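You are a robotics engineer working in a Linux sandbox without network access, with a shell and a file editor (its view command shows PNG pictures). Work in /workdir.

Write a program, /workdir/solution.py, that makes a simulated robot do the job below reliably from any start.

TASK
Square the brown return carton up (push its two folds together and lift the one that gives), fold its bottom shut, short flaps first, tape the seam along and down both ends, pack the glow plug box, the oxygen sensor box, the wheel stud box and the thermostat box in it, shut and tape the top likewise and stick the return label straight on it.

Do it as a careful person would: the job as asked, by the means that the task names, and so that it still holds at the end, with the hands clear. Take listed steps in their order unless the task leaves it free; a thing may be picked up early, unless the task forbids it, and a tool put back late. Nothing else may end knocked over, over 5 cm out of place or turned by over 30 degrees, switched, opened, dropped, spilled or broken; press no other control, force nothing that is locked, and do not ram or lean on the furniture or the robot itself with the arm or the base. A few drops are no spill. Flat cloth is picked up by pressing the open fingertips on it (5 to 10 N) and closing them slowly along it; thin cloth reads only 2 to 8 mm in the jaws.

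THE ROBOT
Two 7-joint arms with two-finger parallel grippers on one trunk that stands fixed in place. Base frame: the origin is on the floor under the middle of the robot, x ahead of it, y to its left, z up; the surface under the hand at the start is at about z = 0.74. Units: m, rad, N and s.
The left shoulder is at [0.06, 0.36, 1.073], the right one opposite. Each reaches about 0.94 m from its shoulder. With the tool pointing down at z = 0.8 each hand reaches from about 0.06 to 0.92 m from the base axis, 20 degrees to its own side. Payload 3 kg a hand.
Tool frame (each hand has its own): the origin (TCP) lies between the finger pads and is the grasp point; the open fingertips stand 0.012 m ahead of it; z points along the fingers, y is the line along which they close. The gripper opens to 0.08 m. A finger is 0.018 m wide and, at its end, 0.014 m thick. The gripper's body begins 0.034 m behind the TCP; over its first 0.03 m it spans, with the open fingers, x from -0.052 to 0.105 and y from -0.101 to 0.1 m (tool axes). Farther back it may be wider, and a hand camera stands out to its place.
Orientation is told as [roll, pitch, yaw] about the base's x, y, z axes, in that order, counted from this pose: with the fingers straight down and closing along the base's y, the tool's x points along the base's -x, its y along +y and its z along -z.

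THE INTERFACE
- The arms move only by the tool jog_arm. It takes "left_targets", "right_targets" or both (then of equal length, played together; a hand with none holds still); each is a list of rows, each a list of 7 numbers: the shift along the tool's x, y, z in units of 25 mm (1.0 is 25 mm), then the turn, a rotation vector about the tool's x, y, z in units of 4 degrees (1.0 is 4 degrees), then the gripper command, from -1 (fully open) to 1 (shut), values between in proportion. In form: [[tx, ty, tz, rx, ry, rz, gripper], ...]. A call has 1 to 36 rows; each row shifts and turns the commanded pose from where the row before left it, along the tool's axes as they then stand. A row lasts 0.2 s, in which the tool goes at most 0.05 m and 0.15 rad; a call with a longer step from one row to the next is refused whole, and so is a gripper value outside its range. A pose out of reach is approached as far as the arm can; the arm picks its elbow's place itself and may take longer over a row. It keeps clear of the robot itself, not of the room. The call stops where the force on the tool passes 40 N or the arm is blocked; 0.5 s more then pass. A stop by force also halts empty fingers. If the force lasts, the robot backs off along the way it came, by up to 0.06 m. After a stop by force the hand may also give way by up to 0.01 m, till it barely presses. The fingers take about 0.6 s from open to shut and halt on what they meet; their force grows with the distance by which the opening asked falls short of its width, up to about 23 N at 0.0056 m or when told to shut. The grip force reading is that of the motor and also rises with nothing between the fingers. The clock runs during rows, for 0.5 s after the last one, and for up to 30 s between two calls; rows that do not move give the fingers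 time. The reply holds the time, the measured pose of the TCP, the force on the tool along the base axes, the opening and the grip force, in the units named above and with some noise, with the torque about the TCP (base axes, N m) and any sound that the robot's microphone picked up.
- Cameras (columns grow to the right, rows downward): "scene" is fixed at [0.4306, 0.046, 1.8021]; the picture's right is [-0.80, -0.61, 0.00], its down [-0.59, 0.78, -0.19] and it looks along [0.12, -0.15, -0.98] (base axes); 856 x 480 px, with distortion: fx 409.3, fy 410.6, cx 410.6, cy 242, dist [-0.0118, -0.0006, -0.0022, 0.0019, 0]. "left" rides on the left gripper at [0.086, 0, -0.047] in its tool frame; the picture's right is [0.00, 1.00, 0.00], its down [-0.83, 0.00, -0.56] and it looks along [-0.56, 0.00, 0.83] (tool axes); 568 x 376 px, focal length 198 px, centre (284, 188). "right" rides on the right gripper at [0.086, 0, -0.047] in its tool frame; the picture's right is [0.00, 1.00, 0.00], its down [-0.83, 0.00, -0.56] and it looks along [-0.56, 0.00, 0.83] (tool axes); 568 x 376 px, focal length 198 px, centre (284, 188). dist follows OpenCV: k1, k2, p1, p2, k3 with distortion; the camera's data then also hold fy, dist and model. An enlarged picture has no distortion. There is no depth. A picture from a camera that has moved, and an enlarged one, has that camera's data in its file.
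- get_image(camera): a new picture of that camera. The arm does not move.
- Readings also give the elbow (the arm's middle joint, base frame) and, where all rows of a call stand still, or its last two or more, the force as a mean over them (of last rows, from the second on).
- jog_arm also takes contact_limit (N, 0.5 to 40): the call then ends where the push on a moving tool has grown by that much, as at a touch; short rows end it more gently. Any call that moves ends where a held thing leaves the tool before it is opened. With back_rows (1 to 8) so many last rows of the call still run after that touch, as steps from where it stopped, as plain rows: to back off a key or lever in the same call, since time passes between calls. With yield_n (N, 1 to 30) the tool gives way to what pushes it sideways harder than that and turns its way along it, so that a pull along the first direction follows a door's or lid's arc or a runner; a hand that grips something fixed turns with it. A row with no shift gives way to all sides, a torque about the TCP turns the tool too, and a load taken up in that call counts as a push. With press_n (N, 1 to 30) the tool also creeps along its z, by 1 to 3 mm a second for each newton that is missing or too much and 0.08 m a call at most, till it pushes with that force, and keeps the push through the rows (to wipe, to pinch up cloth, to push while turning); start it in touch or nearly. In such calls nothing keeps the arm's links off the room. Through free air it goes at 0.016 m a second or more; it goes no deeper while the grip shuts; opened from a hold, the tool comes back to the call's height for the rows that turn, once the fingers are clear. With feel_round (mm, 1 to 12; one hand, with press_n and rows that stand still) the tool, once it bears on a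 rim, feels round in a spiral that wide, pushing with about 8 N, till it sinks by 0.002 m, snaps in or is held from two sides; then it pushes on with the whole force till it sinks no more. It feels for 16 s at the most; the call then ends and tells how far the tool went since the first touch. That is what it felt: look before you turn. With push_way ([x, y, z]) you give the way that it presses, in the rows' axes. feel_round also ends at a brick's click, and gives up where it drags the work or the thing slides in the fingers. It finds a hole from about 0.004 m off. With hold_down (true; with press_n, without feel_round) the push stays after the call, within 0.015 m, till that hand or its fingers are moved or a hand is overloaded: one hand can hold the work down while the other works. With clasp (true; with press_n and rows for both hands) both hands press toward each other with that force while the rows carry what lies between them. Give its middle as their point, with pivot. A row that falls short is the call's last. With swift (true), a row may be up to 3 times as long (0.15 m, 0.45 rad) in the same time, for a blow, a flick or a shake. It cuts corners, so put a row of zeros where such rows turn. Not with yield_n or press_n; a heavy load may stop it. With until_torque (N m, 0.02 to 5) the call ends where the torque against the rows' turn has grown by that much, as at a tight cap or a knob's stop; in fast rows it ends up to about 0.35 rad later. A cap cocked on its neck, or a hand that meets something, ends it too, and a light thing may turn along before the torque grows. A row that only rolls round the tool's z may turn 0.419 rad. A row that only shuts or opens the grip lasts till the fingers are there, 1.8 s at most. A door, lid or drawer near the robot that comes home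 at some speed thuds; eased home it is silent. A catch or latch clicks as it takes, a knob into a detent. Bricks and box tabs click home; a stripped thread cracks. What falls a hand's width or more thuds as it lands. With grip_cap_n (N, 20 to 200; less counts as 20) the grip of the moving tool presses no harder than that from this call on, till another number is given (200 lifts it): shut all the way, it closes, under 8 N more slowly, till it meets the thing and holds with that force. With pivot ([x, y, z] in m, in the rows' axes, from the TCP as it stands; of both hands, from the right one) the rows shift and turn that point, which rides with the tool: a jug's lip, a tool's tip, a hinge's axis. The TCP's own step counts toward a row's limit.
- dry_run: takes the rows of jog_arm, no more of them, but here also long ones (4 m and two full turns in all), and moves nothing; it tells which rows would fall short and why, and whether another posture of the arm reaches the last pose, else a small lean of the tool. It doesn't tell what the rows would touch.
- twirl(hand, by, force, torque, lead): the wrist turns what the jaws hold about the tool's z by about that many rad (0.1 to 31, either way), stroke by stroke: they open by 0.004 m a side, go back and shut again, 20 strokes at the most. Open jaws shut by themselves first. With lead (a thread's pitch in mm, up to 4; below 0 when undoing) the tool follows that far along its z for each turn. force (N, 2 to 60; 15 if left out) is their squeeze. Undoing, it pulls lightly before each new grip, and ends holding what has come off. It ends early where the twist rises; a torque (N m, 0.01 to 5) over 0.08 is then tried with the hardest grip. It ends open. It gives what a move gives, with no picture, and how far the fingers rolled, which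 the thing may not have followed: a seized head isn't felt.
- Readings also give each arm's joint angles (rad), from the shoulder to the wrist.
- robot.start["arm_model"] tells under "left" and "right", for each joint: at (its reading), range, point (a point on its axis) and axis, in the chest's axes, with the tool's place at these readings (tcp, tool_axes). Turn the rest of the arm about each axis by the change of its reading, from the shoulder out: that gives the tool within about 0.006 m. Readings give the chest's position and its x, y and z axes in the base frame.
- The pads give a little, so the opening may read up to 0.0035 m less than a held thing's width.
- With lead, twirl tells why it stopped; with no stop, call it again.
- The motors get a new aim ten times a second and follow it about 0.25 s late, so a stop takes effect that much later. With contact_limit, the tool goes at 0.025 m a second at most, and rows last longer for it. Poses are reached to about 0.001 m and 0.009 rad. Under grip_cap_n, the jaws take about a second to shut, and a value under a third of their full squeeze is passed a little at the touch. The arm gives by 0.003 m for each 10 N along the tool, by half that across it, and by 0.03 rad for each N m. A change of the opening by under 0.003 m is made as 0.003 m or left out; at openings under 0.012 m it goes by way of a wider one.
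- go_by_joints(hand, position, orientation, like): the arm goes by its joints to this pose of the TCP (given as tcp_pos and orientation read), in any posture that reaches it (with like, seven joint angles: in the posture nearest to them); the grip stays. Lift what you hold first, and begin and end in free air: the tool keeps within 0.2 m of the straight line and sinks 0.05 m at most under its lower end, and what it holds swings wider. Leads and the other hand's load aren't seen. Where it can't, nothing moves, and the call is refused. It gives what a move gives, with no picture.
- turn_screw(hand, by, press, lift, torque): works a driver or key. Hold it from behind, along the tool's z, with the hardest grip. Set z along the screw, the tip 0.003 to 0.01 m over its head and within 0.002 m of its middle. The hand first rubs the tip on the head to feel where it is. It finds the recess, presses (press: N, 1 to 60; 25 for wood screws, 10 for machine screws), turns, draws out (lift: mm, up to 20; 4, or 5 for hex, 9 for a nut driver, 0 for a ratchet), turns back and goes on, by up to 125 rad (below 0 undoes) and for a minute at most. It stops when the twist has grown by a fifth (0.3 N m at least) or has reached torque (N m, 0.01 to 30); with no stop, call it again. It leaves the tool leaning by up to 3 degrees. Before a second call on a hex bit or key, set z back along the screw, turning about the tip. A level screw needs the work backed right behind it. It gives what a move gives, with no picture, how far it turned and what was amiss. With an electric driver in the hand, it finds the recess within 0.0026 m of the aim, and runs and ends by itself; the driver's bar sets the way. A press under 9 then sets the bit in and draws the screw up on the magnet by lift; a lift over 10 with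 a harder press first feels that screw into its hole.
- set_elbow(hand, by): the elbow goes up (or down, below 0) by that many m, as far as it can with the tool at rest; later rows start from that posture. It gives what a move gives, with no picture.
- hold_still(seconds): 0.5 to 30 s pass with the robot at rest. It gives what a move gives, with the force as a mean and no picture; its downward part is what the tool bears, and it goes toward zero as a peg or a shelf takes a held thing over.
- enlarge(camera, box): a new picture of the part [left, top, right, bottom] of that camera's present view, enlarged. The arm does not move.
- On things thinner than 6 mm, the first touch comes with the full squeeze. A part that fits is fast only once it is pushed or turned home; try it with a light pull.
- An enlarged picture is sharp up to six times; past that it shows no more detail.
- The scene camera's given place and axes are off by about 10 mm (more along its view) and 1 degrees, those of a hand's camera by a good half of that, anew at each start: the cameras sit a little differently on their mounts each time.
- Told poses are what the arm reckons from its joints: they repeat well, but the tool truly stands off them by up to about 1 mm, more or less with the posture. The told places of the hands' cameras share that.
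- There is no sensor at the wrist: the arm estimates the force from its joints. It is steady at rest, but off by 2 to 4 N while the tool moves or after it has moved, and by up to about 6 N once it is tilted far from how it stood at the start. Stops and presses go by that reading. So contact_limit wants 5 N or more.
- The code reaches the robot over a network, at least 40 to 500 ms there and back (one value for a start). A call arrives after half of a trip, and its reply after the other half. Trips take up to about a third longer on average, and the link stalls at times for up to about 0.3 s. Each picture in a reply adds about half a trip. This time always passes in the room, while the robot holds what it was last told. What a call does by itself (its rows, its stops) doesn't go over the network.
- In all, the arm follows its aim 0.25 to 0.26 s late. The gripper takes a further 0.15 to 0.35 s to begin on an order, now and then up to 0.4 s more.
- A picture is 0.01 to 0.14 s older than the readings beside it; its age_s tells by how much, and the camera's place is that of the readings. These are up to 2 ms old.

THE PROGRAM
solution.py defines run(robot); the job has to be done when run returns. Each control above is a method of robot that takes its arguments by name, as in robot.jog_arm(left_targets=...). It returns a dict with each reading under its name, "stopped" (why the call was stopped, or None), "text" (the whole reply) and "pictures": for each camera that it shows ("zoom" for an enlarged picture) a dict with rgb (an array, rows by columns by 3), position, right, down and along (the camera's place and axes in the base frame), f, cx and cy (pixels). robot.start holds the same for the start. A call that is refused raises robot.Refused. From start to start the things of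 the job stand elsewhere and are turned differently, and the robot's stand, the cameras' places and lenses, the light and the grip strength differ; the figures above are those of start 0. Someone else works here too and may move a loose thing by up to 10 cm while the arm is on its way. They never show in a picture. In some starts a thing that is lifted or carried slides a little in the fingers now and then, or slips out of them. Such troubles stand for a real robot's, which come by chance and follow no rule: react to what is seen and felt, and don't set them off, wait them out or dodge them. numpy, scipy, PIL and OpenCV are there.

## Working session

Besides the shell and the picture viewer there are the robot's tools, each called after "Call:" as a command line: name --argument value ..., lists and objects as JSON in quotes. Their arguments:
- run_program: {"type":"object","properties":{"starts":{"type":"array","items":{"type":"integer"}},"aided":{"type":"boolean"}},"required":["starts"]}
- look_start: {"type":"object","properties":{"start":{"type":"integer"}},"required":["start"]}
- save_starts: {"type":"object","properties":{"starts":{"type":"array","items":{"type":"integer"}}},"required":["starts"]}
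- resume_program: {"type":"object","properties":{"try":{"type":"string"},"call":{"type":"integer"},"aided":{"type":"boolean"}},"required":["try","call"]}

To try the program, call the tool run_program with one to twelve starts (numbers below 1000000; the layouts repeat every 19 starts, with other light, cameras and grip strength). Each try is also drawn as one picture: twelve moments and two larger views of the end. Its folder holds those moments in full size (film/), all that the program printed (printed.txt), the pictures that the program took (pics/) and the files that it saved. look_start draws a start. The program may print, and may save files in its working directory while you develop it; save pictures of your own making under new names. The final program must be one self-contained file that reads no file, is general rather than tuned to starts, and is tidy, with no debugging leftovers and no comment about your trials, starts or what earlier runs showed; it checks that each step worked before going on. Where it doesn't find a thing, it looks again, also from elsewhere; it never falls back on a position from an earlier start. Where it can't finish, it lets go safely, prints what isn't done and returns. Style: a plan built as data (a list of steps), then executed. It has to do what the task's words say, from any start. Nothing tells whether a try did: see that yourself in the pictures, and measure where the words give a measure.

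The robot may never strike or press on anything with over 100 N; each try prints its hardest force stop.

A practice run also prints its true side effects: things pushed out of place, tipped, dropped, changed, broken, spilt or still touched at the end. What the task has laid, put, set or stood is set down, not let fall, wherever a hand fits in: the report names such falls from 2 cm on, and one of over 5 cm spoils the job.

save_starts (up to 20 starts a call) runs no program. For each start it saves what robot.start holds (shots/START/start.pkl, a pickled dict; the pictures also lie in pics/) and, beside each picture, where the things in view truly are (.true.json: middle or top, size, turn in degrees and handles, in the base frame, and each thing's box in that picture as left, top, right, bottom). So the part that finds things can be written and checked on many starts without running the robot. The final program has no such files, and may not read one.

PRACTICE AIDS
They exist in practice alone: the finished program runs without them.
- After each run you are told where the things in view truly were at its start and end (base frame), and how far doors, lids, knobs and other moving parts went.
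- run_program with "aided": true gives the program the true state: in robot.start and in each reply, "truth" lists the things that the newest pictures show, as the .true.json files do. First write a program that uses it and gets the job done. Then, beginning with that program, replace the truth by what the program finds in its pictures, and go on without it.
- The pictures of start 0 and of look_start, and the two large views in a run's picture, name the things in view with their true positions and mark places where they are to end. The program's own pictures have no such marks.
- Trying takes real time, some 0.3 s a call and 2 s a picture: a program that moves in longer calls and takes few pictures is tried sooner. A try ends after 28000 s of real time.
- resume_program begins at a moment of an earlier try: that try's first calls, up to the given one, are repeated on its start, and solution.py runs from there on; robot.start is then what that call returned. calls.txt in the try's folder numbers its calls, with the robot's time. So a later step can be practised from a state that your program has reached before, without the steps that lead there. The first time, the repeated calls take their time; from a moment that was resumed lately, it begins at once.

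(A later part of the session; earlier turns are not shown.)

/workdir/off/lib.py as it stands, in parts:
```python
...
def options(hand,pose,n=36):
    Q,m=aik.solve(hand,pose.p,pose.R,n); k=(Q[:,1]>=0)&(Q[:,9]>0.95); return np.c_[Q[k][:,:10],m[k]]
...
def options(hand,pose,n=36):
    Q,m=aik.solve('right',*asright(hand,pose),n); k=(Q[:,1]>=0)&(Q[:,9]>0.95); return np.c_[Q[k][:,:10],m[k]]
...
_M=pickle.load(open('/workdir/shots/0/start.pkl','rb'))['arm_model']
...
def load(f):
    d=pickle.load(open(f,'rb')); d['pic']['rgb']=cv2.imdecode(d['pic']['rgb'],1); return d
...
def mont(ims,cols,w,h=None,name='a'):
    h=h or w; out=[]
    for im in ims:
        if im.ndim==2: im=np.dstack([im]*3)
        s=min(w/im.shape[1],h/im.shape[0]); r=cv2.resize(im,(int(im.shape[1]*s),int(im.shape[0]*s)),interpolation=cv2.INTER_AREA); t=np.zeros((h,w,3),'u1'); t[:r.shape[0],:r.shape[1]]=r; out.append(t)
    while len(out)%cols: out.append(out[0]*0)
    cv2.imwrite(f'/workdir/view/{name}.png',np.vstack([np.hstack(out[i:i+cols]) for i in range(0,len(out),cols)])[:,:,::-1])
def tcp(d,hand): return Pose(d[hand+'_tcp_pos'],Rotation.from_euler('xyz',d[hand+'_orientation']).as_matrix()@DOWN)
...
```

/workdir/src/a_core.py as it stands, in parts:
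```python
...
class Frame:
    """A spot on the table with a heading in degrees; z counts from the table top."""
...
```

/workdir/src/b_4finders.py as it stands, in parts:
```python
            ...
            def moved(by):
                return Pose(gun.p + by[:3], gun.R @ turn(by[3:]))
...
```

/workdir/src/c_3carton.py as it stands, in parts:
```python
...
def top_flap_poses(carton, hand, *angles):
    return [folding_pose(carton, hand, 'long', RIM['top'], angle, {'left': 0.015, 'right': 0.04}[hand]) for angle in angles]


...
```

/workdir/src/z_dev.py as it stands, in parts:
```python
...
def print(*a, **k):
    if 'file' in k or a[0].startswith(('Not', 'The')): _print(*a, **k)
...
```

```bash
cd /workdir; sed -n 1,75p src/b_3sight.py; grep -n "def paint_gun" -B8 -A14 src/b_4finders.py; python3 - <<'E'
exec(open('/workdir/off/lib.py').read())
mont([load(f'/workdir/runs/099_start{r}/p{n:04d}.pkl')['pic']['rgb'] for r,n in ((172,194),(172,531),(173,534))],3,380,252)
E
```

```text
# ---------------------------------------------------------------- cameras

class View:
    """A hand camera's picture, its told place and axes corrected by a shift and a turn, with the colour that the table has in it."""

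    def __init__(self, picture, correction=np.zeros(6), table=None):
        self.rgb, self.table = picture['rgb'], table
        told = np.column_stack([picture['right'], picture['down'], picture['along']])
        self.eye, self.R = picture['position'] + told @ correction[:3], told @ turn(correction[3:])
        self.focal, self.centre = picture['f'], np.array([picture['cx'], picture['cy']]) - 0.5
        self.size = np.array(self.rgb.shape[1::-1])

    def slopes(self, points):
        seen = (points - self.eye) @ self.R
        return np.clip(seen[..., :2] / np.maximum(seen[..., 2:], 1e-3), -3, 3)

    def pixels(self, points):
        return self.slopes(points) * self.focal + self.centre

    def rays(self, pixels):
        rays = np.column_stack([(pixels - self.centre) / self.focal, np.ones(len(pixels))]) @ self.R.T
        return rays / np.linalg.norm(rays, axis=1, keepdims=True)

    def shows(self, points):
        """Whether the points are in the picture and not behind the hand's own open fingers."""
        pixels, (across, ahead) = self.pixels(points), np.moveaxis(self.slopes(points), -1, 0)
        hidden = (ahead > 0.75) | (ahead > 0.28) & (np.abs(across) > 0.36) & (np.abs(across) < 0.45 + ahead)
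        return ((pixels >= 0) & (pixels <= self.size - 1)).all(axis=-1) & ~hidden

    def sample(self, points):
        """The colours at a grid of points."""
        return cv2.remap(self.rgb, self.pixels(points).astype(np.float32), None, cv2.INTER_LINEAR).astype(np.float32)


def grid(origin, along, across, reach, cell):
    """A square grid of points about the origin."""
    ticks = np.arange(-round(reach / cell), round(reach / cell) + 1) * cell
    return origin + ticks[:, None, None] * along + ticks[None, :, None] * across


PAD = [(0, 12), (8.3, 12), (8.3, -4.5), (0, -4.5)]
FINGER = [(8.3, 12), (13.2, 12), (13.2, -4.5), (21, -15), (14.5, -15), (7.5, -4.5), (8.3, -4.5)]


def find_finger(view, pose, side):
    """Looks for the black pad in one of the hand's own white fingers; gives a point on it and its pixel."""
    cell, half = 0.0003, 73
    pattern = np.zeros((2 * half + 1,) * 2, np.float32)
    for shape, shade in ((PAD, -1), (FINGER, 1)):
        cv2.fillPoly(pattern, [np.int32((np.array(shape) * [side, 1] * 0.001 / cell + half) * 16)], shade, shift=4)
    counted = np.where(pattern != 0, 1, 0.4 * cv2.dilate(np.abs(pattern), np.ones((17, 1)))).astype(np.float32)
    face = pose.p + pose.R @ [0.0075, side * pose.gap / 2, -0.001]
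    points = grid(face, pose.R[:, 2], pose.R[:, 1], 0.05, cell)
    shades = np.log(view.sample(points).mean(axis=2) + 20)
    match = np.nan_to_num(cv2.matchTemplate(shades, pattern, cv2.TM_CCOEFF_NORMED, mask=counted), posinf=0)
    row, column = np.unravel_index(match.argmax(), match.shape)
    to_edge = pose.R[:, 1] * side * 0.008
    return face + to_edge, view.pixels(points[row + half, column + half] + to_edge)


def matching_spots(pictures):
    """For each two pictures, the pixels at which they show the same small features."""
    sift = cv2.SIFT_create(contrastThreshold=0.02, enable_precise_upscale=True)
    features = [(picture, *sift.detectAndCompute(cv2.cvtColor(picture['rgb'], cv2.COLOR_RGB2GRAY), None)) for picture in pictures]
    for (one, spots, looks), (other, other_spots, other_looks) in combinations(features, 2):
        pixels = np.array([(spots[best.queryIdx].pt, other_spots[best.trainIdx].pt) for best, second
                           in cv2.BFMatcher().knnMatch(looks, other_looks, k=2) if best.distance < 0.7 * second.distance]).reshape(-1, 2, 2)
        yield one, other, pixels[np.linalg.norm(pixels[:, 0] - pixels[:, 1], axis=1) > 4]


def camera_correction(shots):
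    """The shift and turn of a camera that put its fingers where it sees them and make the rays to matching features meet, and how many do."""
    pairs, correction = list(matching_spots([picture for picture, _ in shots])), np.zeros(6)

    def ray_misses(correction):
130-def red_spots(view):
131-    """The red patches that have tape beside them."""
132-    def beside_tape(chart):
133-        tape = chart.smoothed(chart.smoothed(chart.coloured('tape'), cv2.MORPH_OPEN, 0.008), cv2.MORPH_DILATE, 0.14)
134-        return chart.smoothed(chart.smoothed(chart.coloured('red'), cv2.MORPH_OPEN, 0.008) & tape, cv2.MORPH_DILATE, 0.05)
135-    return spots_of(view, 0.04, 0.003, 0.06, beside_tape)
136-
137-
138:def paint_gun(chart, gun):
139-    """The cells where a gun at this pose would show red, and those where it would show tape."""
140-    eye = (chart.eye - gun.p) @ gun.R
141-    parts = sorted(GUN_BODY, key=lambda part: -np.linalg.norm(part[1][0] + part[1][-1] - 2 * eye))
142-    cells = np.zeros(chart.shown.shape, np.uint8)
143-    for paint, corners in parts + GUN_FACE * int(eye[2] > 0.026) + GUN_BACK * int(eye[2] < -0.029):
144-        chart.draw([corners @ gun.R.T + gun.p], cells, paint)
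145-    return cells
146-
147-
148-def middle_of_red(charts, paintings):
149-    """The point nearest to the rays through the middle of the red in each picture."""
150-    rays = [chart.points[cells == RED].sum(axis=0) - chart.eye * (cells == RED).sum() - UP * 1e-9 for chart, cells in zip(charts, paintings)]
151-    across = [np.eye(3) - np.outer(ray, ray) / (ray @ ray) for ray in rays]
152-    return np.linalg.lstsq(sum(across), sum(A @ chart.eye for A, chart in zip(across, charts)), rcond=None)[0]
```

View /workdir/view/a.png

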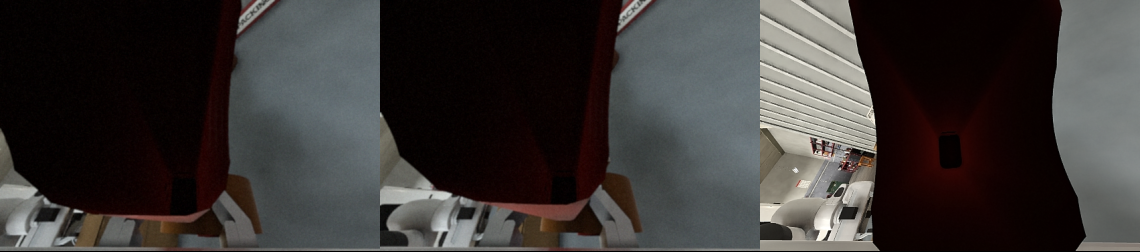

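```bash
cd /workdir; python3 - <<'E'
exec(open('/workdir/off/lib.py').read())
for r in ('172','173','176'):
    for f in sorted(glob.glob(f'/workdir/runs/099_start{r}/p0*.pkl')):
        d=pickle.load(open(f,'rb'))
        t=[t for t in d.get('truth') or [] if 'gun' in t['name']]
        if t and 'box' not in d['kw'] and (d['tag']=='grasp' and d['kw']['camera']=='right' or 0.015<d['right_finger_gap']<0.045 and d['right_gripper_force']>8):
            t=t[0]; p=tcp(d,'right'); print(r,f[-8:-4],d['tag'],np.int32((np.array(t['centre'])-p.p)@p.R*1000),np.int32((np.array(t['handles'][0])-p.p)@p.R*1000),t['yaw'],t['tilt'],d['right_finger_gap'],d['right_ft_torque'], np.round(p.p,3))
mont([cv2.imread(f'/workdir/runs/099_start{r}')[:,:,::-1] for r in ('172/trouble559.png','173/trouble561.png')],2,560,320)
E
dev/A 173 530 8 8
```

```text
172 0174 grasp [-47  16  14] [ 40   0 -16] 5.0 0 0.0555 [0.19, 0.1, 0.14] [ 0.67 -0.51  0.77]
172 0194 held [-47  17  15] [ 41   0 -15] 99.0 90 0.0219 [-0.36, -0.33, -0.05] [ 0.69 -0.55  0.94]
172 0511 grasp [-46  16  15] [ 41   0 -15] 6.0 1 0.0561 [-0.01, 0.1, 0.24] [ 0.67 -0.51  0.77]
172 0531 held [-45  17  16] [ 42   0 -14] 98.0 90 0.0219 [-0.39, -0.24, -0.06] [ 0.67 -0.54  0.94]
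172 0560 tape the top [-84  17  30] [4 0 1] -91.0 88 0.0222 [-0.43, -0.03, 0.11] [ 0.64 -0.27  1.03]
172 0618 grasp [-47  16  15] [ 41   0 -15] 5.0 0 0.0561 [-0.16, -0.02, 0.12] [ 0.71 -0.5   0.77]
172 0637 held [-47  16  16] [ 40   0 -15] 95.0 90 0.0219 [-0.37, -0.3, -0.05] [ 0.65 -0.55  0.94]
173 0172 grasp [-49  17  15] [ 39   0 -16] -5.0 0 0.0559 [-0.03, 0.1, 0.15] [ 0.58 -0.56  0.77]
173 0190 held [-49  17  15] [ 38   0 -16] 100.0 90 0.0221 [-0.39, -0.09, -0.32] [ 0.64 -0.6   0.94]
173 0513 grasp [-47  17  15] [ 40   0 -15] -4.0 0 0.0557 [-0.07, 0.33, 0.06] [ 0.58 -0.56  0.77]
173 0534 held [-18  14  59] [48 -1 -4] 66.0 108 0.0216 [-0.15, 0.17, -0.3] [ 0.59 -0.6   0.94]
173 0765 grasp [-135  -20  -13] [-43  -1  -6] -66.0 176 0.0461 [0.05, 0.19, 0.18] [ 0.55 -0.48  0.76]
173 0769 tape the top [-39 -16 139] [-15   1  48] -65.0 105 0.0221 [0.47, 0.37, -0.15] [ 0.66 -0.74  1.09]
173 0772 tape the top [-48 -17 139] [-20   0  50] -24.0 72 0.0221 [-0.02, -0.07, 0.05] [ 0.82 -0.65  1.06]
173 0800 grasp [-45  16  15] [ 41   0 -14] -23.0 0 0.0562 [0.29, 0.37, 0.17] [ 0.58 -0.54  0.77]
173 0842 grasp [-47  18  15] [ 41   1 -15] -3.0 0 0.0559 [0.05, 0.28, 0.05] [ 0.58 -0.56  0.77]
173 0862 held [-48  17  15] [ 40   0 -16] 95.0 90 0.0221 [-0.31, -0.11, -0.37] [ 0.6  -0.6   0.94]
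176 0231 grasp [-47  17  15] [ 40   1 -15] 8.0 0 0.0557 [0.07, -0.04, 0.3] [ 0.68 -0.6   0.77]
176 0250 held [-48  18  15] [ 40   0 -15] 101.0 90 0.022 [0.0, -0.19, 0.11] [ 0.65 -0.58  0.94]
176 0531 grasp [-47  16  15] [ 41   0 -14] 10.0 1 0.056 [0.17, 0.03, 0.47] [ 0.69 -0.6   0.77]
176 0613 grasp [-47  17  15] [ 40   1 -16] 88.0 0 0.056 [-0.14, -0.07, 0.32] [ 0.72 -0.6   0.77]
176 0657 grasp [-47  15  15] [ 40   0 -15] 9.0 0 0.056 [0.0, 0.08, 0.25] [ 0.68 -0.6   0.77]
176 0676 held [-48  18  14] [ 38   0 -16] 99.0 90 0.022 [-0.14, -0.16, 0.0] [ 0.63 -0.6   0.94]
--- 173
#478   one flap left: [-9.  2.] -3 skew 4 err [ 3. -3.] 0.2 | bbf=90 btf=-53 fbf=90 ftf=45 lbf=90 ltf=89 lw=88 rbf=90 rtf=85 fits ['0.970','*0.981','0.913','*0.963']
== 17 fold the near top flap RESUME 483 t=885.2
#491 t=906 near | l e=[1,1,5] F=[4,3,7] g=79.9 | r e=[0,-1,9] F=[-1,-1,23] g=80.2 @@ [-1.8,-0.8,2.7,2.0,0.3,-0.1,-0.7] [-0.0,0.8,0.1,1.5,0.3,1.4,-1.6]
#497   top folded: [-9.  2.] -3 skew 4 err [ 3. -3.] -0.1 | btf=50 ftf=53 ltf=89 lw=88 rtf=89 fits ['*0.970','0.956']
== 18 tape the top RESUME 499 t=926.2
#514 t=955 grip | r e=[0,0,1] F=[-2,0,7] g=22.1/43 @@ [-0.9,0.7,0.4,2.2,-1.2,0.0,0.6]
#527 t=972 hold | l e=[-1,0,11] F=[-1,3,20] g=79.2 @@ [0.6,0.6,0.2,1.9,1.0,0.4,-1.7]
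#529 t=978 beside | r e=[-1,-1,1] F=[-1,3,-6] g=21.6/43 @@ [-1.6,1.2,0.9,2.1,-1.7,-0.6,-2.1]
#530   !dry_run right hand would fall short: row 4,5,6 (row 4: the arm would meet the other arm; short by 0.133 m and 0.0 rad; another posture of the arm reaches the last pose)
   posture
#534   SLID red tape gun [28. -3. 44.] tilt 108
  wall d=17.5 F=0.3 False
#561   !jog_arm heard: thud | stopped in row 5 (right hand): the held thing left the tool
#563   S trouble561 bbf=90 btf=86 carton=[83,5,52]/-86/90 fbf=90 ftf=85 glow=[-3,70,21]/-180/0 lbf=90 ltf=90 lw=88 oxygen=[-5,-69,30]/8/0 rtf=90 thermostat=[42,6,28]/4/0 wheel=[-24,5,23]/-86/0
#581   MOVED red tape gun [ 229  -39 -233] 19
#589   MOVED leaflet [16  2  0] 4
```

View /workdir/view/a.png

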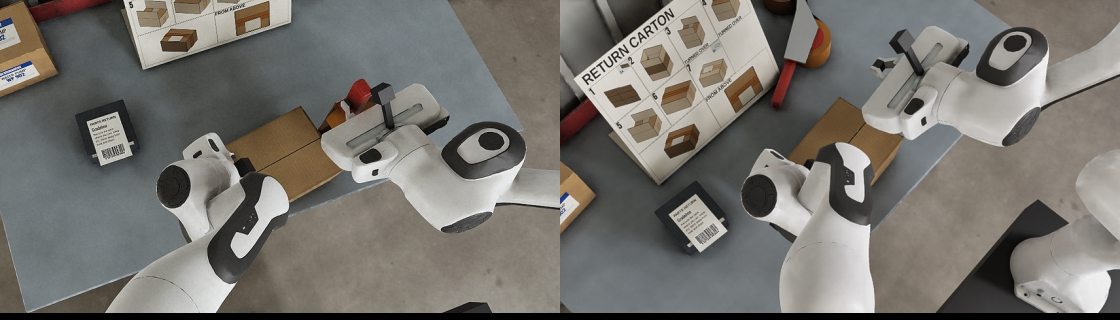

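```bash
cd /workdir; python3 - <<'E'
exec(open('/workdir/off/lib.py').read())
def mask(rgb):
    c=cv2.resize(rgb,(71,47),interpolation=cv2.INTER_AREA).astype(float); return (c[...,1]<0.5*c[...,0]+12)
M=[]
for r in sorted(glob.glob('/workdir/runs/099*')):
    s=''
    for f in sorted(glob.glob(r+'/p0*.pkl')):
        d=pickle.load(open(f,'rb'))
        if d['tag'] in('grasp','held') and d['kw']['camera']=='right':
            m=mask(load(f)['pic']['rgb'])
            if d['tag']=='grasp': ref=m
            else: s+=' %.2f/%.2f/%.2f'%((m&ref).sum()/(m|ref).sum(),m.mean(),m[:25,8:30].mean()); M.append(m)
    print(r[-3:],s)
E
dev/A 160 224 1 1;  grep -h "from home\|nudged\|hangs\|laid" runs/099_start160/log.txt | cut -c1-110 | head -14; echo;  grep -h "from home" runs/099_start17[37]/log.txt | cut -c1-110
```

```text
159  0.92/0.51/0.59 0.97/0.51/0.58 0.92/0.51/0.60
160 
161  0.96/0.56/0.95 0.94/0.56/0.95
162  0.87/0.53/1.00 0.91/0.59/1.00
163  0.78/0.46/0.83 0.82/0.44/0.85 0.67/0.46/0.83 0.84/0.45/0.84
171  0.91/0.52/0.48 0.87/0.52/0.49
172  0.89/0.52/1.00 0.87/0.49/1.00 0.89/0.50/1.00
173  0.85/0.36/0.31 0.70/0.51/0.47 0.81/0.37/0.34
174  0.97/0.58/0.24 0.87/0.58/0.24
175  0.92/0.48/0.06 0.90/0.46/0.06
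176  0.81/0.57/0.95 0.92/0.57/0.95
177  0.80/0.50/0.37
--- 160
   posture
#224   !jog_arm stopped in row 6 (right hand): the held thing left the tool
#256   see tape gun  from home [-88 133  84] yaw 92 tilt 93 ('err', [1, 0, -2], 90)
#305   see tape gun  from home [-134  -19   46] yaw 85 tilt 93 ('err', [3, 0, -2], 90)
#312 t=485 nudged | r e=[1,0,0] F=[0,-1,1] g=0.0 @@ [-0.6, 0.8, 0.4, 1.5, -0.4, 0.9, -0.1]
#331   see tape gun  from home [-140  -18   46] yaw 88 tilt 93 ('err', [2, 0, -2], 90)
#337 t=517 nudged | r e=[1,0,1] F=[0,0,1] g=0.0 @@ [-0.8, 0.9, 0.7, 1.5, -0.6, 1.0, 0.1]
#358   see tape gun  from home [-143  -16   45] yaw 90 tilt 93 ('err', [2, 0, -3], 90)
#366 t=554 nudged | r e=[0,0,0] F=[0,-1,0] g=0.0 @@ [-0.4, 0.7, 0.2, 1.5, -0.1, 0.9, -0.2]
#385   see tape gun  from home [-148  -17   45] yaw 95 tilt 93 ('err', [2, 0, -3], 90)
#391 t=586 nudged | r e=[1,1,0] F=[0,0,0] g=0.0 @@ [-0.6, 0.7, 0.4, 1.6, -0.3, 0.9, -0.1]
#410   see tape gun  from home [-154  -16   47] yaw 97 tilt 93 ('err', [1, 0, -1], 90)
#416 t=619 nudged | r e=[1,2,0] F=[0,0,-1] g=0.0 @@ [-0.8, 0.8, 0.6, 1.6, -0.6, 0.9, 0.1]
#437   see tape gun  from home [-157  -17   46] yaw 99 tilt 94 ('err', [2, 0, -2], 90)
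#443 t=655 nudged | r e=[0,-1,0] F=[-1,-1,0] g=0.0 @@ [-0.4, 0.7, 0.2, 1.7, -0.1, 0.8, -0.2]
#462   see tape gun  from home [-163  -16   48] yaw 101 tilt 94 ('err', [2, 0, 0], 90)

#591   see tape gun  from home [201 164  27] yaw -66 tilt 173 ('err', [4, 0, 0], 176)
#624   see tape gun  from home [115 211  28] yaw -66 tilt 167 ('err', [7, 0, 1], 176)
#659   see tape gun  from home [121 116  28] yaw -65 tilt 172 ('err', [4, -1, 1], 176)
#693   see tape gun  from home [129  23  26] yaw -65 tilt 174 ('err', [4, 0, 0], 176)
#725   see tape gun  from home [ 46 -25  29] yaw -65 tilt 170 ('err', [4, 0, 2], 176)
#761   see tape gun  from home [-35 -75  27] yaw -65 tilt 173 ('err', [4, 0, 0], 176)
#796   see tape gun  from home [ 9 -4 28] yaw -23 tilt 1 ('err', [1, 0, 0], 0)
#225   see tape gun  from home [188 -16  46] yaw 100 tilt 93 ('err', [0, 1, -2], 90)
#254   see tape gun  from home [186 -31  46] yaw 91 tilt 92 ('err', [1, 0, -2], 90)
#283   see tape gun  from home [108 -12  23] yaw 102 tilt 173 ('err', [1, 0, -3], 176)
#316   see tape gun  from home [ 4 -9 20] yaw 102 tilt 171 ('err', [5, 1, -7], 174)
#346   see tape gun  from home [-99  -7  25] yaw 104 tilt 174 ('err', [0, 0, -1], 176)
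#379   see tape gun  from home [ 9  1 27] yaw 7 tilt 1 ('err', [0, 0, -1], 0)
```

```bash
cd /workdir
for r in runs/099*; do echo ${r: -3} $(grep -h "^station" $r/log.txt | cut -c9-24) $(grep -h " splay |\| near |" $r/log.txt | tail -n +2 | sed 's/.*@@//;s/, /,/g;s/\] \[.*/]/'); done; W=230 dev/A 177 532 5 3; W=200 dev/A 177 722 4 1; python3 - <<'E'
exec(open('/workdir/off/lib.py').read())
for f in ('0533','0723'):
    d=load(f'/workdir/runs/099_start177/p{f}.pkl'); print(d['left_joint angles'],d['left_tcp_pos'],d['left_elbow'],d['left_wrist_force'])
mont([cv2.imread(f'/workdir/runs/099_start{r}')[:,:,::-1] for r in ('177/trouble532.png','177/trouble722.png')],2,560,320)
E
```

```text
159 [ 0.555 -0.225] [0.5,0.7,0.5,1.9,-0.6,0.3,-0.0] [1.1,0.7,-0.3,1.8,-1.1,0.1,0.5]
160 [ 0.645 -0.15 ]
161 [ 0.565 -0.2 ] [0.3,0.8,0.8,1.9,-0.9,0.4,0.2] [-1.6,-0.8,2.7,2.0,0.7,-0.1,-1.0]
162 [ 0.625 -0.162] [0.4,0.7,0.5,1.9,-0.4,0.3,-0.3] [-1.7,-0.8,2.5,2.0,-0.4,-0.2,-0.1]
163 [ 0.535 -0.238] [0.8,0.6,0.3,1.9,-0.0,0.2,-0.4] [-1.7,-0.8,2.7,1.9,0.1,-0.1,-0.6]
171 [ 0.565 -0.225] [-1.5,-0.8,2.5,1.8,1.1,0.5,-1.1] [-1.7,-0.9,2.6,1.8,-0.0,-0.0,-0.3]
172 [ 0.625 -0.162] [0.4,0.7,0.6,2.0,-0.4,0.3,-0.2] [-1.7,-0.9,2.5,2.0,-0.2,-0.3,-0.2]
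173 [ 0.575 -0.212] [0.2,0.9,0.9,1.8,-1.0,0.5,0.2] [-1.8,-0.8,2.7,2.0,0.3,-0.1,-0.7]
174 [ 0.555 -0.2 ] [0.6,0.6,0.5,2.0,-0.4,0.2,-0.1] [1.6,1.0,-1.0,1.7,-1.8,-0.4,1.6]
175 [ 0.585 -0.2 ] [0.5,0.7,0.5,1.9,-0.5,0.3,-0.0] [1.0,0.7,-0.2,1.8,-1.4,0.2,0.7]
176 [ 0.575 -0.2 ] [0.2,0.9,0.8,1.9,-1.0,0.4,0.2] [1.2,0.7,-0.3,1.8,-1.1,0.1,0.5]
177 [ 0.485 -0.238]
--- 177
#511 t=771 down | l e=[0,-3,2] F=[0,0,10] g=3.2/35 @@ [0.9,0.6,-0.2,1.6,0.4,1.2,-2.5]
#518   top open: [-4. -1.] 1 skew 4 err [-2. -1.] 0.1 | lw=88 fits ['*0.974','0.960']
== 10 open the top wide RESUME 521 t=787.9
#525   MOVED carton [-2 15  0] -1
#525 t=797 splay | l e=[0,-3,0] F=[0,0,5] g=35.7/0 | r e=[0,0,2] F=[1,3,2] g=35.7/1 @@ [1.0,0.4,-0.2,2.1,0.1,0.6,0.7] [0.2,0.1,-0.4,2.6,0.1,0.4,-0.3]
#532   MOVED carton [-28 -24   0] -7
#532   !jog_arm stopped in row 13 (left hand): F passed its limit at 42 N 
#534   S trouble532 bbf=90 btf=-39 carton=[55,-7,52]/-96/90 fbf=90 ftf=-76 rbf=90 rtf=-46
--- 177
#703   S  bbf=90 btf=-72 carton=[65,2,52]/-92/90 fbf=90 lbf=90 ltf=87 rbf=90 rtf=86
#705 t=1110 far80 | l e=[1,-1,5] F=[-2,1,8] g=0.0 | r e=[0,0,4] F=[2,1,11] g=80.0 @@ [1.0,0.9,0.0,1.5,-0.1,0.8,1.0] [-0.1,0.6,0.1,1.8,0.3,1.3,-1.6]
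#713   one flap left: [10.  1.] -4 skew 3 err [ 3. -3.] 0.1 | bbf=90 btf=-43 fbf=90 ftf=26 lbf=90 ltf=88 lw=88 rbf=90 rtf=80 fits ['*0.980','0.830']
== 17 fold the near top flap RESUME 715 t=1130.7
#722   !jog_arm left hand out of reach,approached as far as the arm can: row 7 (row 7: joint 1,2 at its end (1 is at the shoulder); short by 0.013 m and 0.0 rad)
[1.028, 0.466, 0.154, 2.082, 0.112, 0.18, -0.438] [0.3152, -0.253, 0.8954] [0.16, 0.1701, 1.3191] [1.6, 0.0, 6.2]
[2.859, -1.717, -1.665, 2.323, -2.33, 1.433, 0.363] [0.319, -0.167, 0.8611] [0.382, 0.3681, 1.0191] [-4.9, 6.9, 8.2]
```

View /workdir/view/a.png

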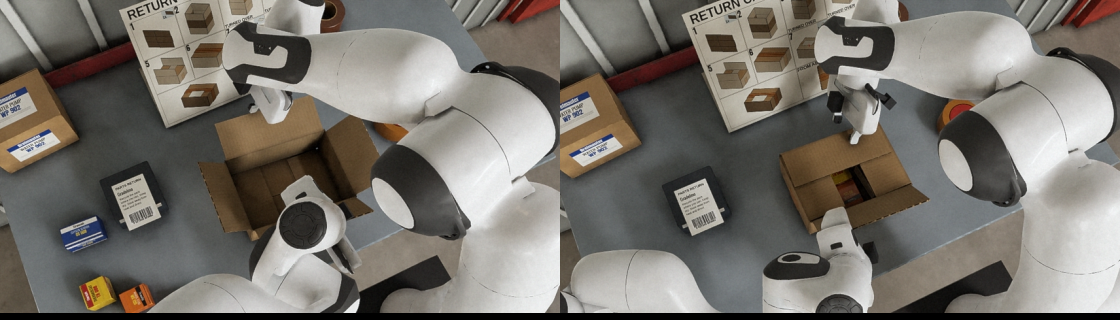

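```bash
cd /workdir; python3 - <<'E'
exec(open('/workdir/off/lib.py').read())
print(np.round(_M['left']['range'],2).tolist())
for xy,yaw in (((0.495,-0.238),-3),((0.545,-0.2),7)):
  c=Frame(xy,yaw); print(xy)
  for LONG_PITCH in (-22,-8,5):
    s=''
    under,=top_flap_poses(c,'left',-64)
    for p in [under.moved(c.R@[-0.025,0.14,0.03]),under]+top_flap_poses(c,'left',-20,30,100):
        o=options('left',p,120)
        if not len(o): s+=' none'; continue
        q=o[np.argmax(o[:,9]-0.05*np.abs(o[:,2]))]; s+=' [%.1f %.1f %.1f|%.1f %.2f]'%(q[0],q[1],q[2],q[4],q[5])
    print(LONG_PITCH,s)
E
grep -h "^station" runs/09[3-6]*/log.txt | cut -c9-24 | sort | uniq -c | head -12
```

```text
[[-2.86, 2.86], [-1.73, 1.73], [-2.86, 2.86], [0.1, 3.04], [-2.86, 2.86], [-0.58, 3.12], [-3.65, 2.08]]
(0.495, -0.238)
-22  [0.8 0.2 0.1|-2.0 0.10] [1.3 0.5 -0.3|-1.4 0.03] [1.0 0.4 -0.0|-1.3 0.13] [1.0 0.5 -0.0|-1.4 0.11] [0.9 0.6 0.0|-1.6 0.11]
-8  [1.0 0.1 0.0|-1.2 0.31] [1.1 0.5 -0.0|-1.0 0.41] [1.1 0.4 0.0|-0.9 0.44] [1.1 0.5 -0.1|-0.9 0.40] [1.1 0.6 -0.0|-1.0 0.36]
5  [0.9 0.2 0.2|-0.9 0.62] [1.2 0.5 0.0|-0.8 0.73] [1.2 0.5 0.0|-0.7 0.76] [1.2 0.5 -0.0|-0.7 0.73] [1.1 0.7 -0.0|-0.8 0.67]
(0.545, -0.2)
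-22  [0.8 0.2 0.1|-1.8 0.19] [1.1 0.5 -0.1|-1.4 0.19] [0.9 0.5 0.0|-1.3 0.22] [0.9 0.5 0.1|-1.4 0.23] [1.1 0.7 -0.2|-1.4 0.07]
-8  [1.0 0.1 0.0|-1.1 0.40] [1.1 0.5 0.0|-0.9 0.50] [1.1 0.5 -0.0|-0.8 0.51] [1.0 0.5 0.1|-0.9 0.51] [1.0 0.6 -0.0|-1.0 0.43]
5  [1.0 0.2 0.1|-0.8 0.69] [1.1 0.6 0.1|-0.7 0.81] [1.1 0.5 0.0|-0.7 0.84] [1.1 0.6 -0.0|-0.7 0.81] [1.0 0.7 0.0|-0.8 0.75]
      1 [ 0.485 -0.238] 
      2 [ 0.485 -0.25 ] 
      1 [ 0.535 -0.238] 
      3 [ 0.555 -0.2  ] 
      1 [ 0.555 -0.212] 
      1 [ 0.555 -0.225] 
      1 [ 0.565 -0.2  ] 
      2 [ 0.565 -0.225] 
      1 [ 0.575 -0.188] 
      4 [ 0.575 -0.2  ] 
      1 [ 0.575 -0.212] 
      4 [ 0.625 -0.162] 
```

```bash
cd /workdir; python3 - <<'E'
exec(open('/workdir/off/lib.py').read())
for r in ('161','174','177','171'):
    s=r; last=None
    for f in sorted(glob.glob(f'/workdir/runs/099_start{r}/p0*.pkl')):
        d=pickle.load(open(f,'rb'))
        if d['tag']!=last and d['kw']['camera']=='right' and d['tag'] not in('grasp','held') and d['right_tcp_pos'][2]>1.15:
            last=d['tag']; s+=' |%s %.1f %.1f,%.1f %.1f'%(''.join(w[0] for w in last.split()),*np.array(d['left_joint angles'])[[2,4]],*np.array(d['right_joint angles'])[[2,4]])
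    print(s)
E
```

```text
161 |ctc 0.1 0.2,-0.2 0.0 |ftt -0.4 -0.3,0.1 -0.0 |stcu -0.2 0.1,0.2 0.1 |sibu -0.2 0.1,0.2 0.1 |ftsbf 0.1 0.0,0.1 0.0 |ftlbf -0.3 0.1,-0.4 -0.1 |ttb -0.9 0.2,-0.8 -0.2 |ltcois 0.3 0.0,0.2 0.0 |sioib 0.6 -0.1,-0.0 -0.0 |ottw 1.2 -0.3,-0.2 -0.0 |ptgpb 0.9 -0.1,-0.3 -0.0 |ptosb 0.6 -0.1,-0.3 -0.0 |ptwsb 0.2 0.0,-0.3 -0.0 |pttb -0.2 -0.1,-0.3 -0.0 |ftstf 0.0 0.0,-0.6 -0.1 |ftftf -0.1 -0.1,0.2 0.0 |ftntf 0.1 0.1,0.2 0.0 |ttt 2.3 -0.8,0.3 0.1 |stlo 2.3 -0.8,0.4 0.1
174 |ctc 0.0 0.2,-0.1 0.0 |ftt -0.5 -0.4,0.1 -0.0 |stcu 1.1 -0.2,0.2 0.1 |sibu 0.9 -0.1,0.1 0.1 |ftsbf 0.7 -0.1,0.2 0.1 |ftlbf 0.3 0.0,-0.2 -0.0 |ttb 0.3 0.0,0.3 0.1 |ltcois 0.3 0.0,0.2 0.1 |sioib 0.1 0.0,0.2 0.0 |ottw 0.3 -0.0,0.0 0.0 |ptgpb 0.2 0.0,0.1 0.0 |ptosb 0.1 0.0,0.1 0.0 |ptwsb 0.0 0.0,0.1 0.0 |pttb -0.5 -0.4,0.1 0.0 |ftstf -0.4 -0.3,-0.1 -0.0 |ftftf -0.5 -0.4,0.3 0.1 |ftntf -0.0 -0.0,0.2 0.1 |ttt 0.1 0.1,0.3 0.1 |stlo 2.3 -0.8,0.4 0.1
177 |ctc 0.0 0.2,-0.1 0.0 |ftt -0.5 -0.4,0.2 0.1 |stcu 0.1 0.1,0.2 0.1 |sibu 0.2 0.1,0.2 0.1 |ftsbf 0.6 0.2,0.1 0.0 |ftlbf 0.2 0.1,-0.3 -0.1 |ttb -0.4 -0.3,-0.0 -0.1 |ltcois -0.2 0.0,0.1 0.1 |sioib -0.3 -0.0,0.1 0.1 |ottw -0.0 0.1,0.0 0.0 |ptgpb -0.1 0.0,0.1 0.1 |ptosb 0.3 0.1,0.1 0.1 |ptwsb -0.2 0.0,0.0 0.1 |pttb -0.6 -0.5,0.0 0.1 |ftstf -0.5 -0.4,-0.1 -0.0 |ftftf -0.6 -0.5,-0.4 -0.1 |ftntf -0.2 -0.2,0.1 0.1
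171 |ctc 0.0 0.2,-0.2 0.0 |ftt -0.4 -0.4,0.1 0.0 |stcu 0.0 0.0,0.1 0.0 |sibu 0.2 0.0,0.1 0.0 |ftsbf 0.6 -0.1,0.0 0.0 |ftlbf 0.3 0.0,-0.5 -0.1 |ttb 0.3 0.0,0.2 0.0 |ltcois 0.2 0.0,-0.1 0.0 |sioib 0.8 -0.1,-0.1 -0.0 |ottw 1.2 -0.2,-0.3 -0.0 |ptgpb 0.3 0.0,0.3 0.0 |ptosb 0.0 0.0,0.3 0.0 |ptwsb -1.4 0.5,0.3 0.1 |pttb -2.5 0.5,0.3 0.0 |ftstf -2.6 0.5,0.2 0.0 |ftftf -0.3 -0.3,0.1 0.0 |ftntf 2.3 -0.8,-0.3 -0.0 |ttt 0.1 0.0,0.2 0.0 |stlo 2.3 -0.8,0.4 0.1
```

```bash
cd /workdir; python3 - <<'E'
exec(open('/workdir/off/lib.py').read())
def sh(rgb): return cv2.resize(rgb[...,1],(71,47),interpolation=cv2.INTER_AREA)
for r in sorted(glob.glob('/workdir/runs/099*')):
    s=''
    for f in sorted(glob.glob(r+'/p0*.pkl')):
        d=pickle.load(open(f,'rb'))
        if d['tag'] in('grasp','held') and d['kw']['camera']=='right':
            m=sh(load(f)['pic']['rgb'])
            if d['tag']=='grasp': ref=m
            else: s+=' %.2f/%.2f'%((m[ref<15]>35).mean(),(ref<15).mean())
    print(r[-3:],s,end=';')
E
grep -n "GUN_POINTS\b.*=\|^GUN_BODY\|^GUN_FACE\|^GUN_BACK" -A2 src/b_4finders.py | head -20
```

```text
159  0.03/0.51 0.01/0.51 0.04/0.51;160 ;161  0.02/0.56 0.03/0.57;162  0.03/0.49 0.03/0.57;163  0.15/0.49 0.01/0.39 0.20/0.48 0.03/0.41;171  0.04/0.51 0.06/0.51;172  0.01/0.45 0.01/0.42 0.00/0.45;173  0.04/0.35 0.03/0.36 0.10/0.35;174  0.00/0.57 0.03/0.54;175  0.00/0.43 0.01/0.40;176  0.06/0.52 0.01/0.54;177  0.11/0.51;12:GUN_BODY = [(RED, lattice([-0.152, -0.02], [-0.0275, -0.0065], [-0.019, 0.015])),
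13-            (TAPE, np.vstack([[0.036, 0.009, -0.025] + 0.053 * RING, [0.036, 0.009, 0.023] - 0.053 * RING])),
14-            (TAPE, np.array([(x, y, z) for x, y in ((0.083, 0.035), (0.133, -0.058)) for z in (-0.025, 0.023)]))]
15:GUN_POINTS = np.vstack([corners for _, corners in GUN_BODY] + [ROLLER])
16:GUN_FACE = [(RED, [0.036, 0.009, 0.025] + 0.036 * RING)]
17:GUN_BACK = [(RED, [0.036, 0.009, -0.025] + 0.036 * RING),
18-            (METAL, np.array([(x, y, -0.028) for x, y in ((-0.038, -0.03), (-0.038, 0.025), (0.067, 0.025), (0.151, -0.046), (0.144, -0.056))]))]
19-
```

```bash
cd /workdir; python3 - <<'E'
exec(open('/workdir/off/lib.py').read())
def sh(rgb): return cv2.resize(rgb[...,1],(71,47),interpolation=cv2.INTER_AREA)
for r in sorted(glob.glob('/workdir/runs/099*')):
    s=''
    for f in sorted(glob.glob(r+'/p0*.pkl')):
        d=pickle.load(open(f,'rb'))
        if d['tag'] in('grasp','held') and d['kw']['camera']=='right':
            m=sh(load(f)['pic']['rgb'])
            if d['tag']=='grasp': ref=m
            else:
                ch=lambda a,b:((np.minimum(a,b)<15)&(np.maximum(a,b)>35)).mean()
                s+=' %.2f'%ch(m,ref)+('/%.2f'%ch(m,prev) if s else ''); prev=m
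    print(r[-3:],s,end=';')
E
```

```text
159  0.03 0.01/0.00 0.04/0.00;160 ;161  0.01 0.02/0.00;162  0.05 0.04/0.06;163  0.11 0.04/0.01 0.14/0.01 0.04/0.01;171  0.04 0.06/0.00;172  0.04 0.04/0.03 0.02/0.02;173  0.03 0.16/0.15 0.06/0.15;174  0.00 0.06/0.00;175  0.02 0.02/0.03;176  0.11 0.03/0.00;177  0.10;
```

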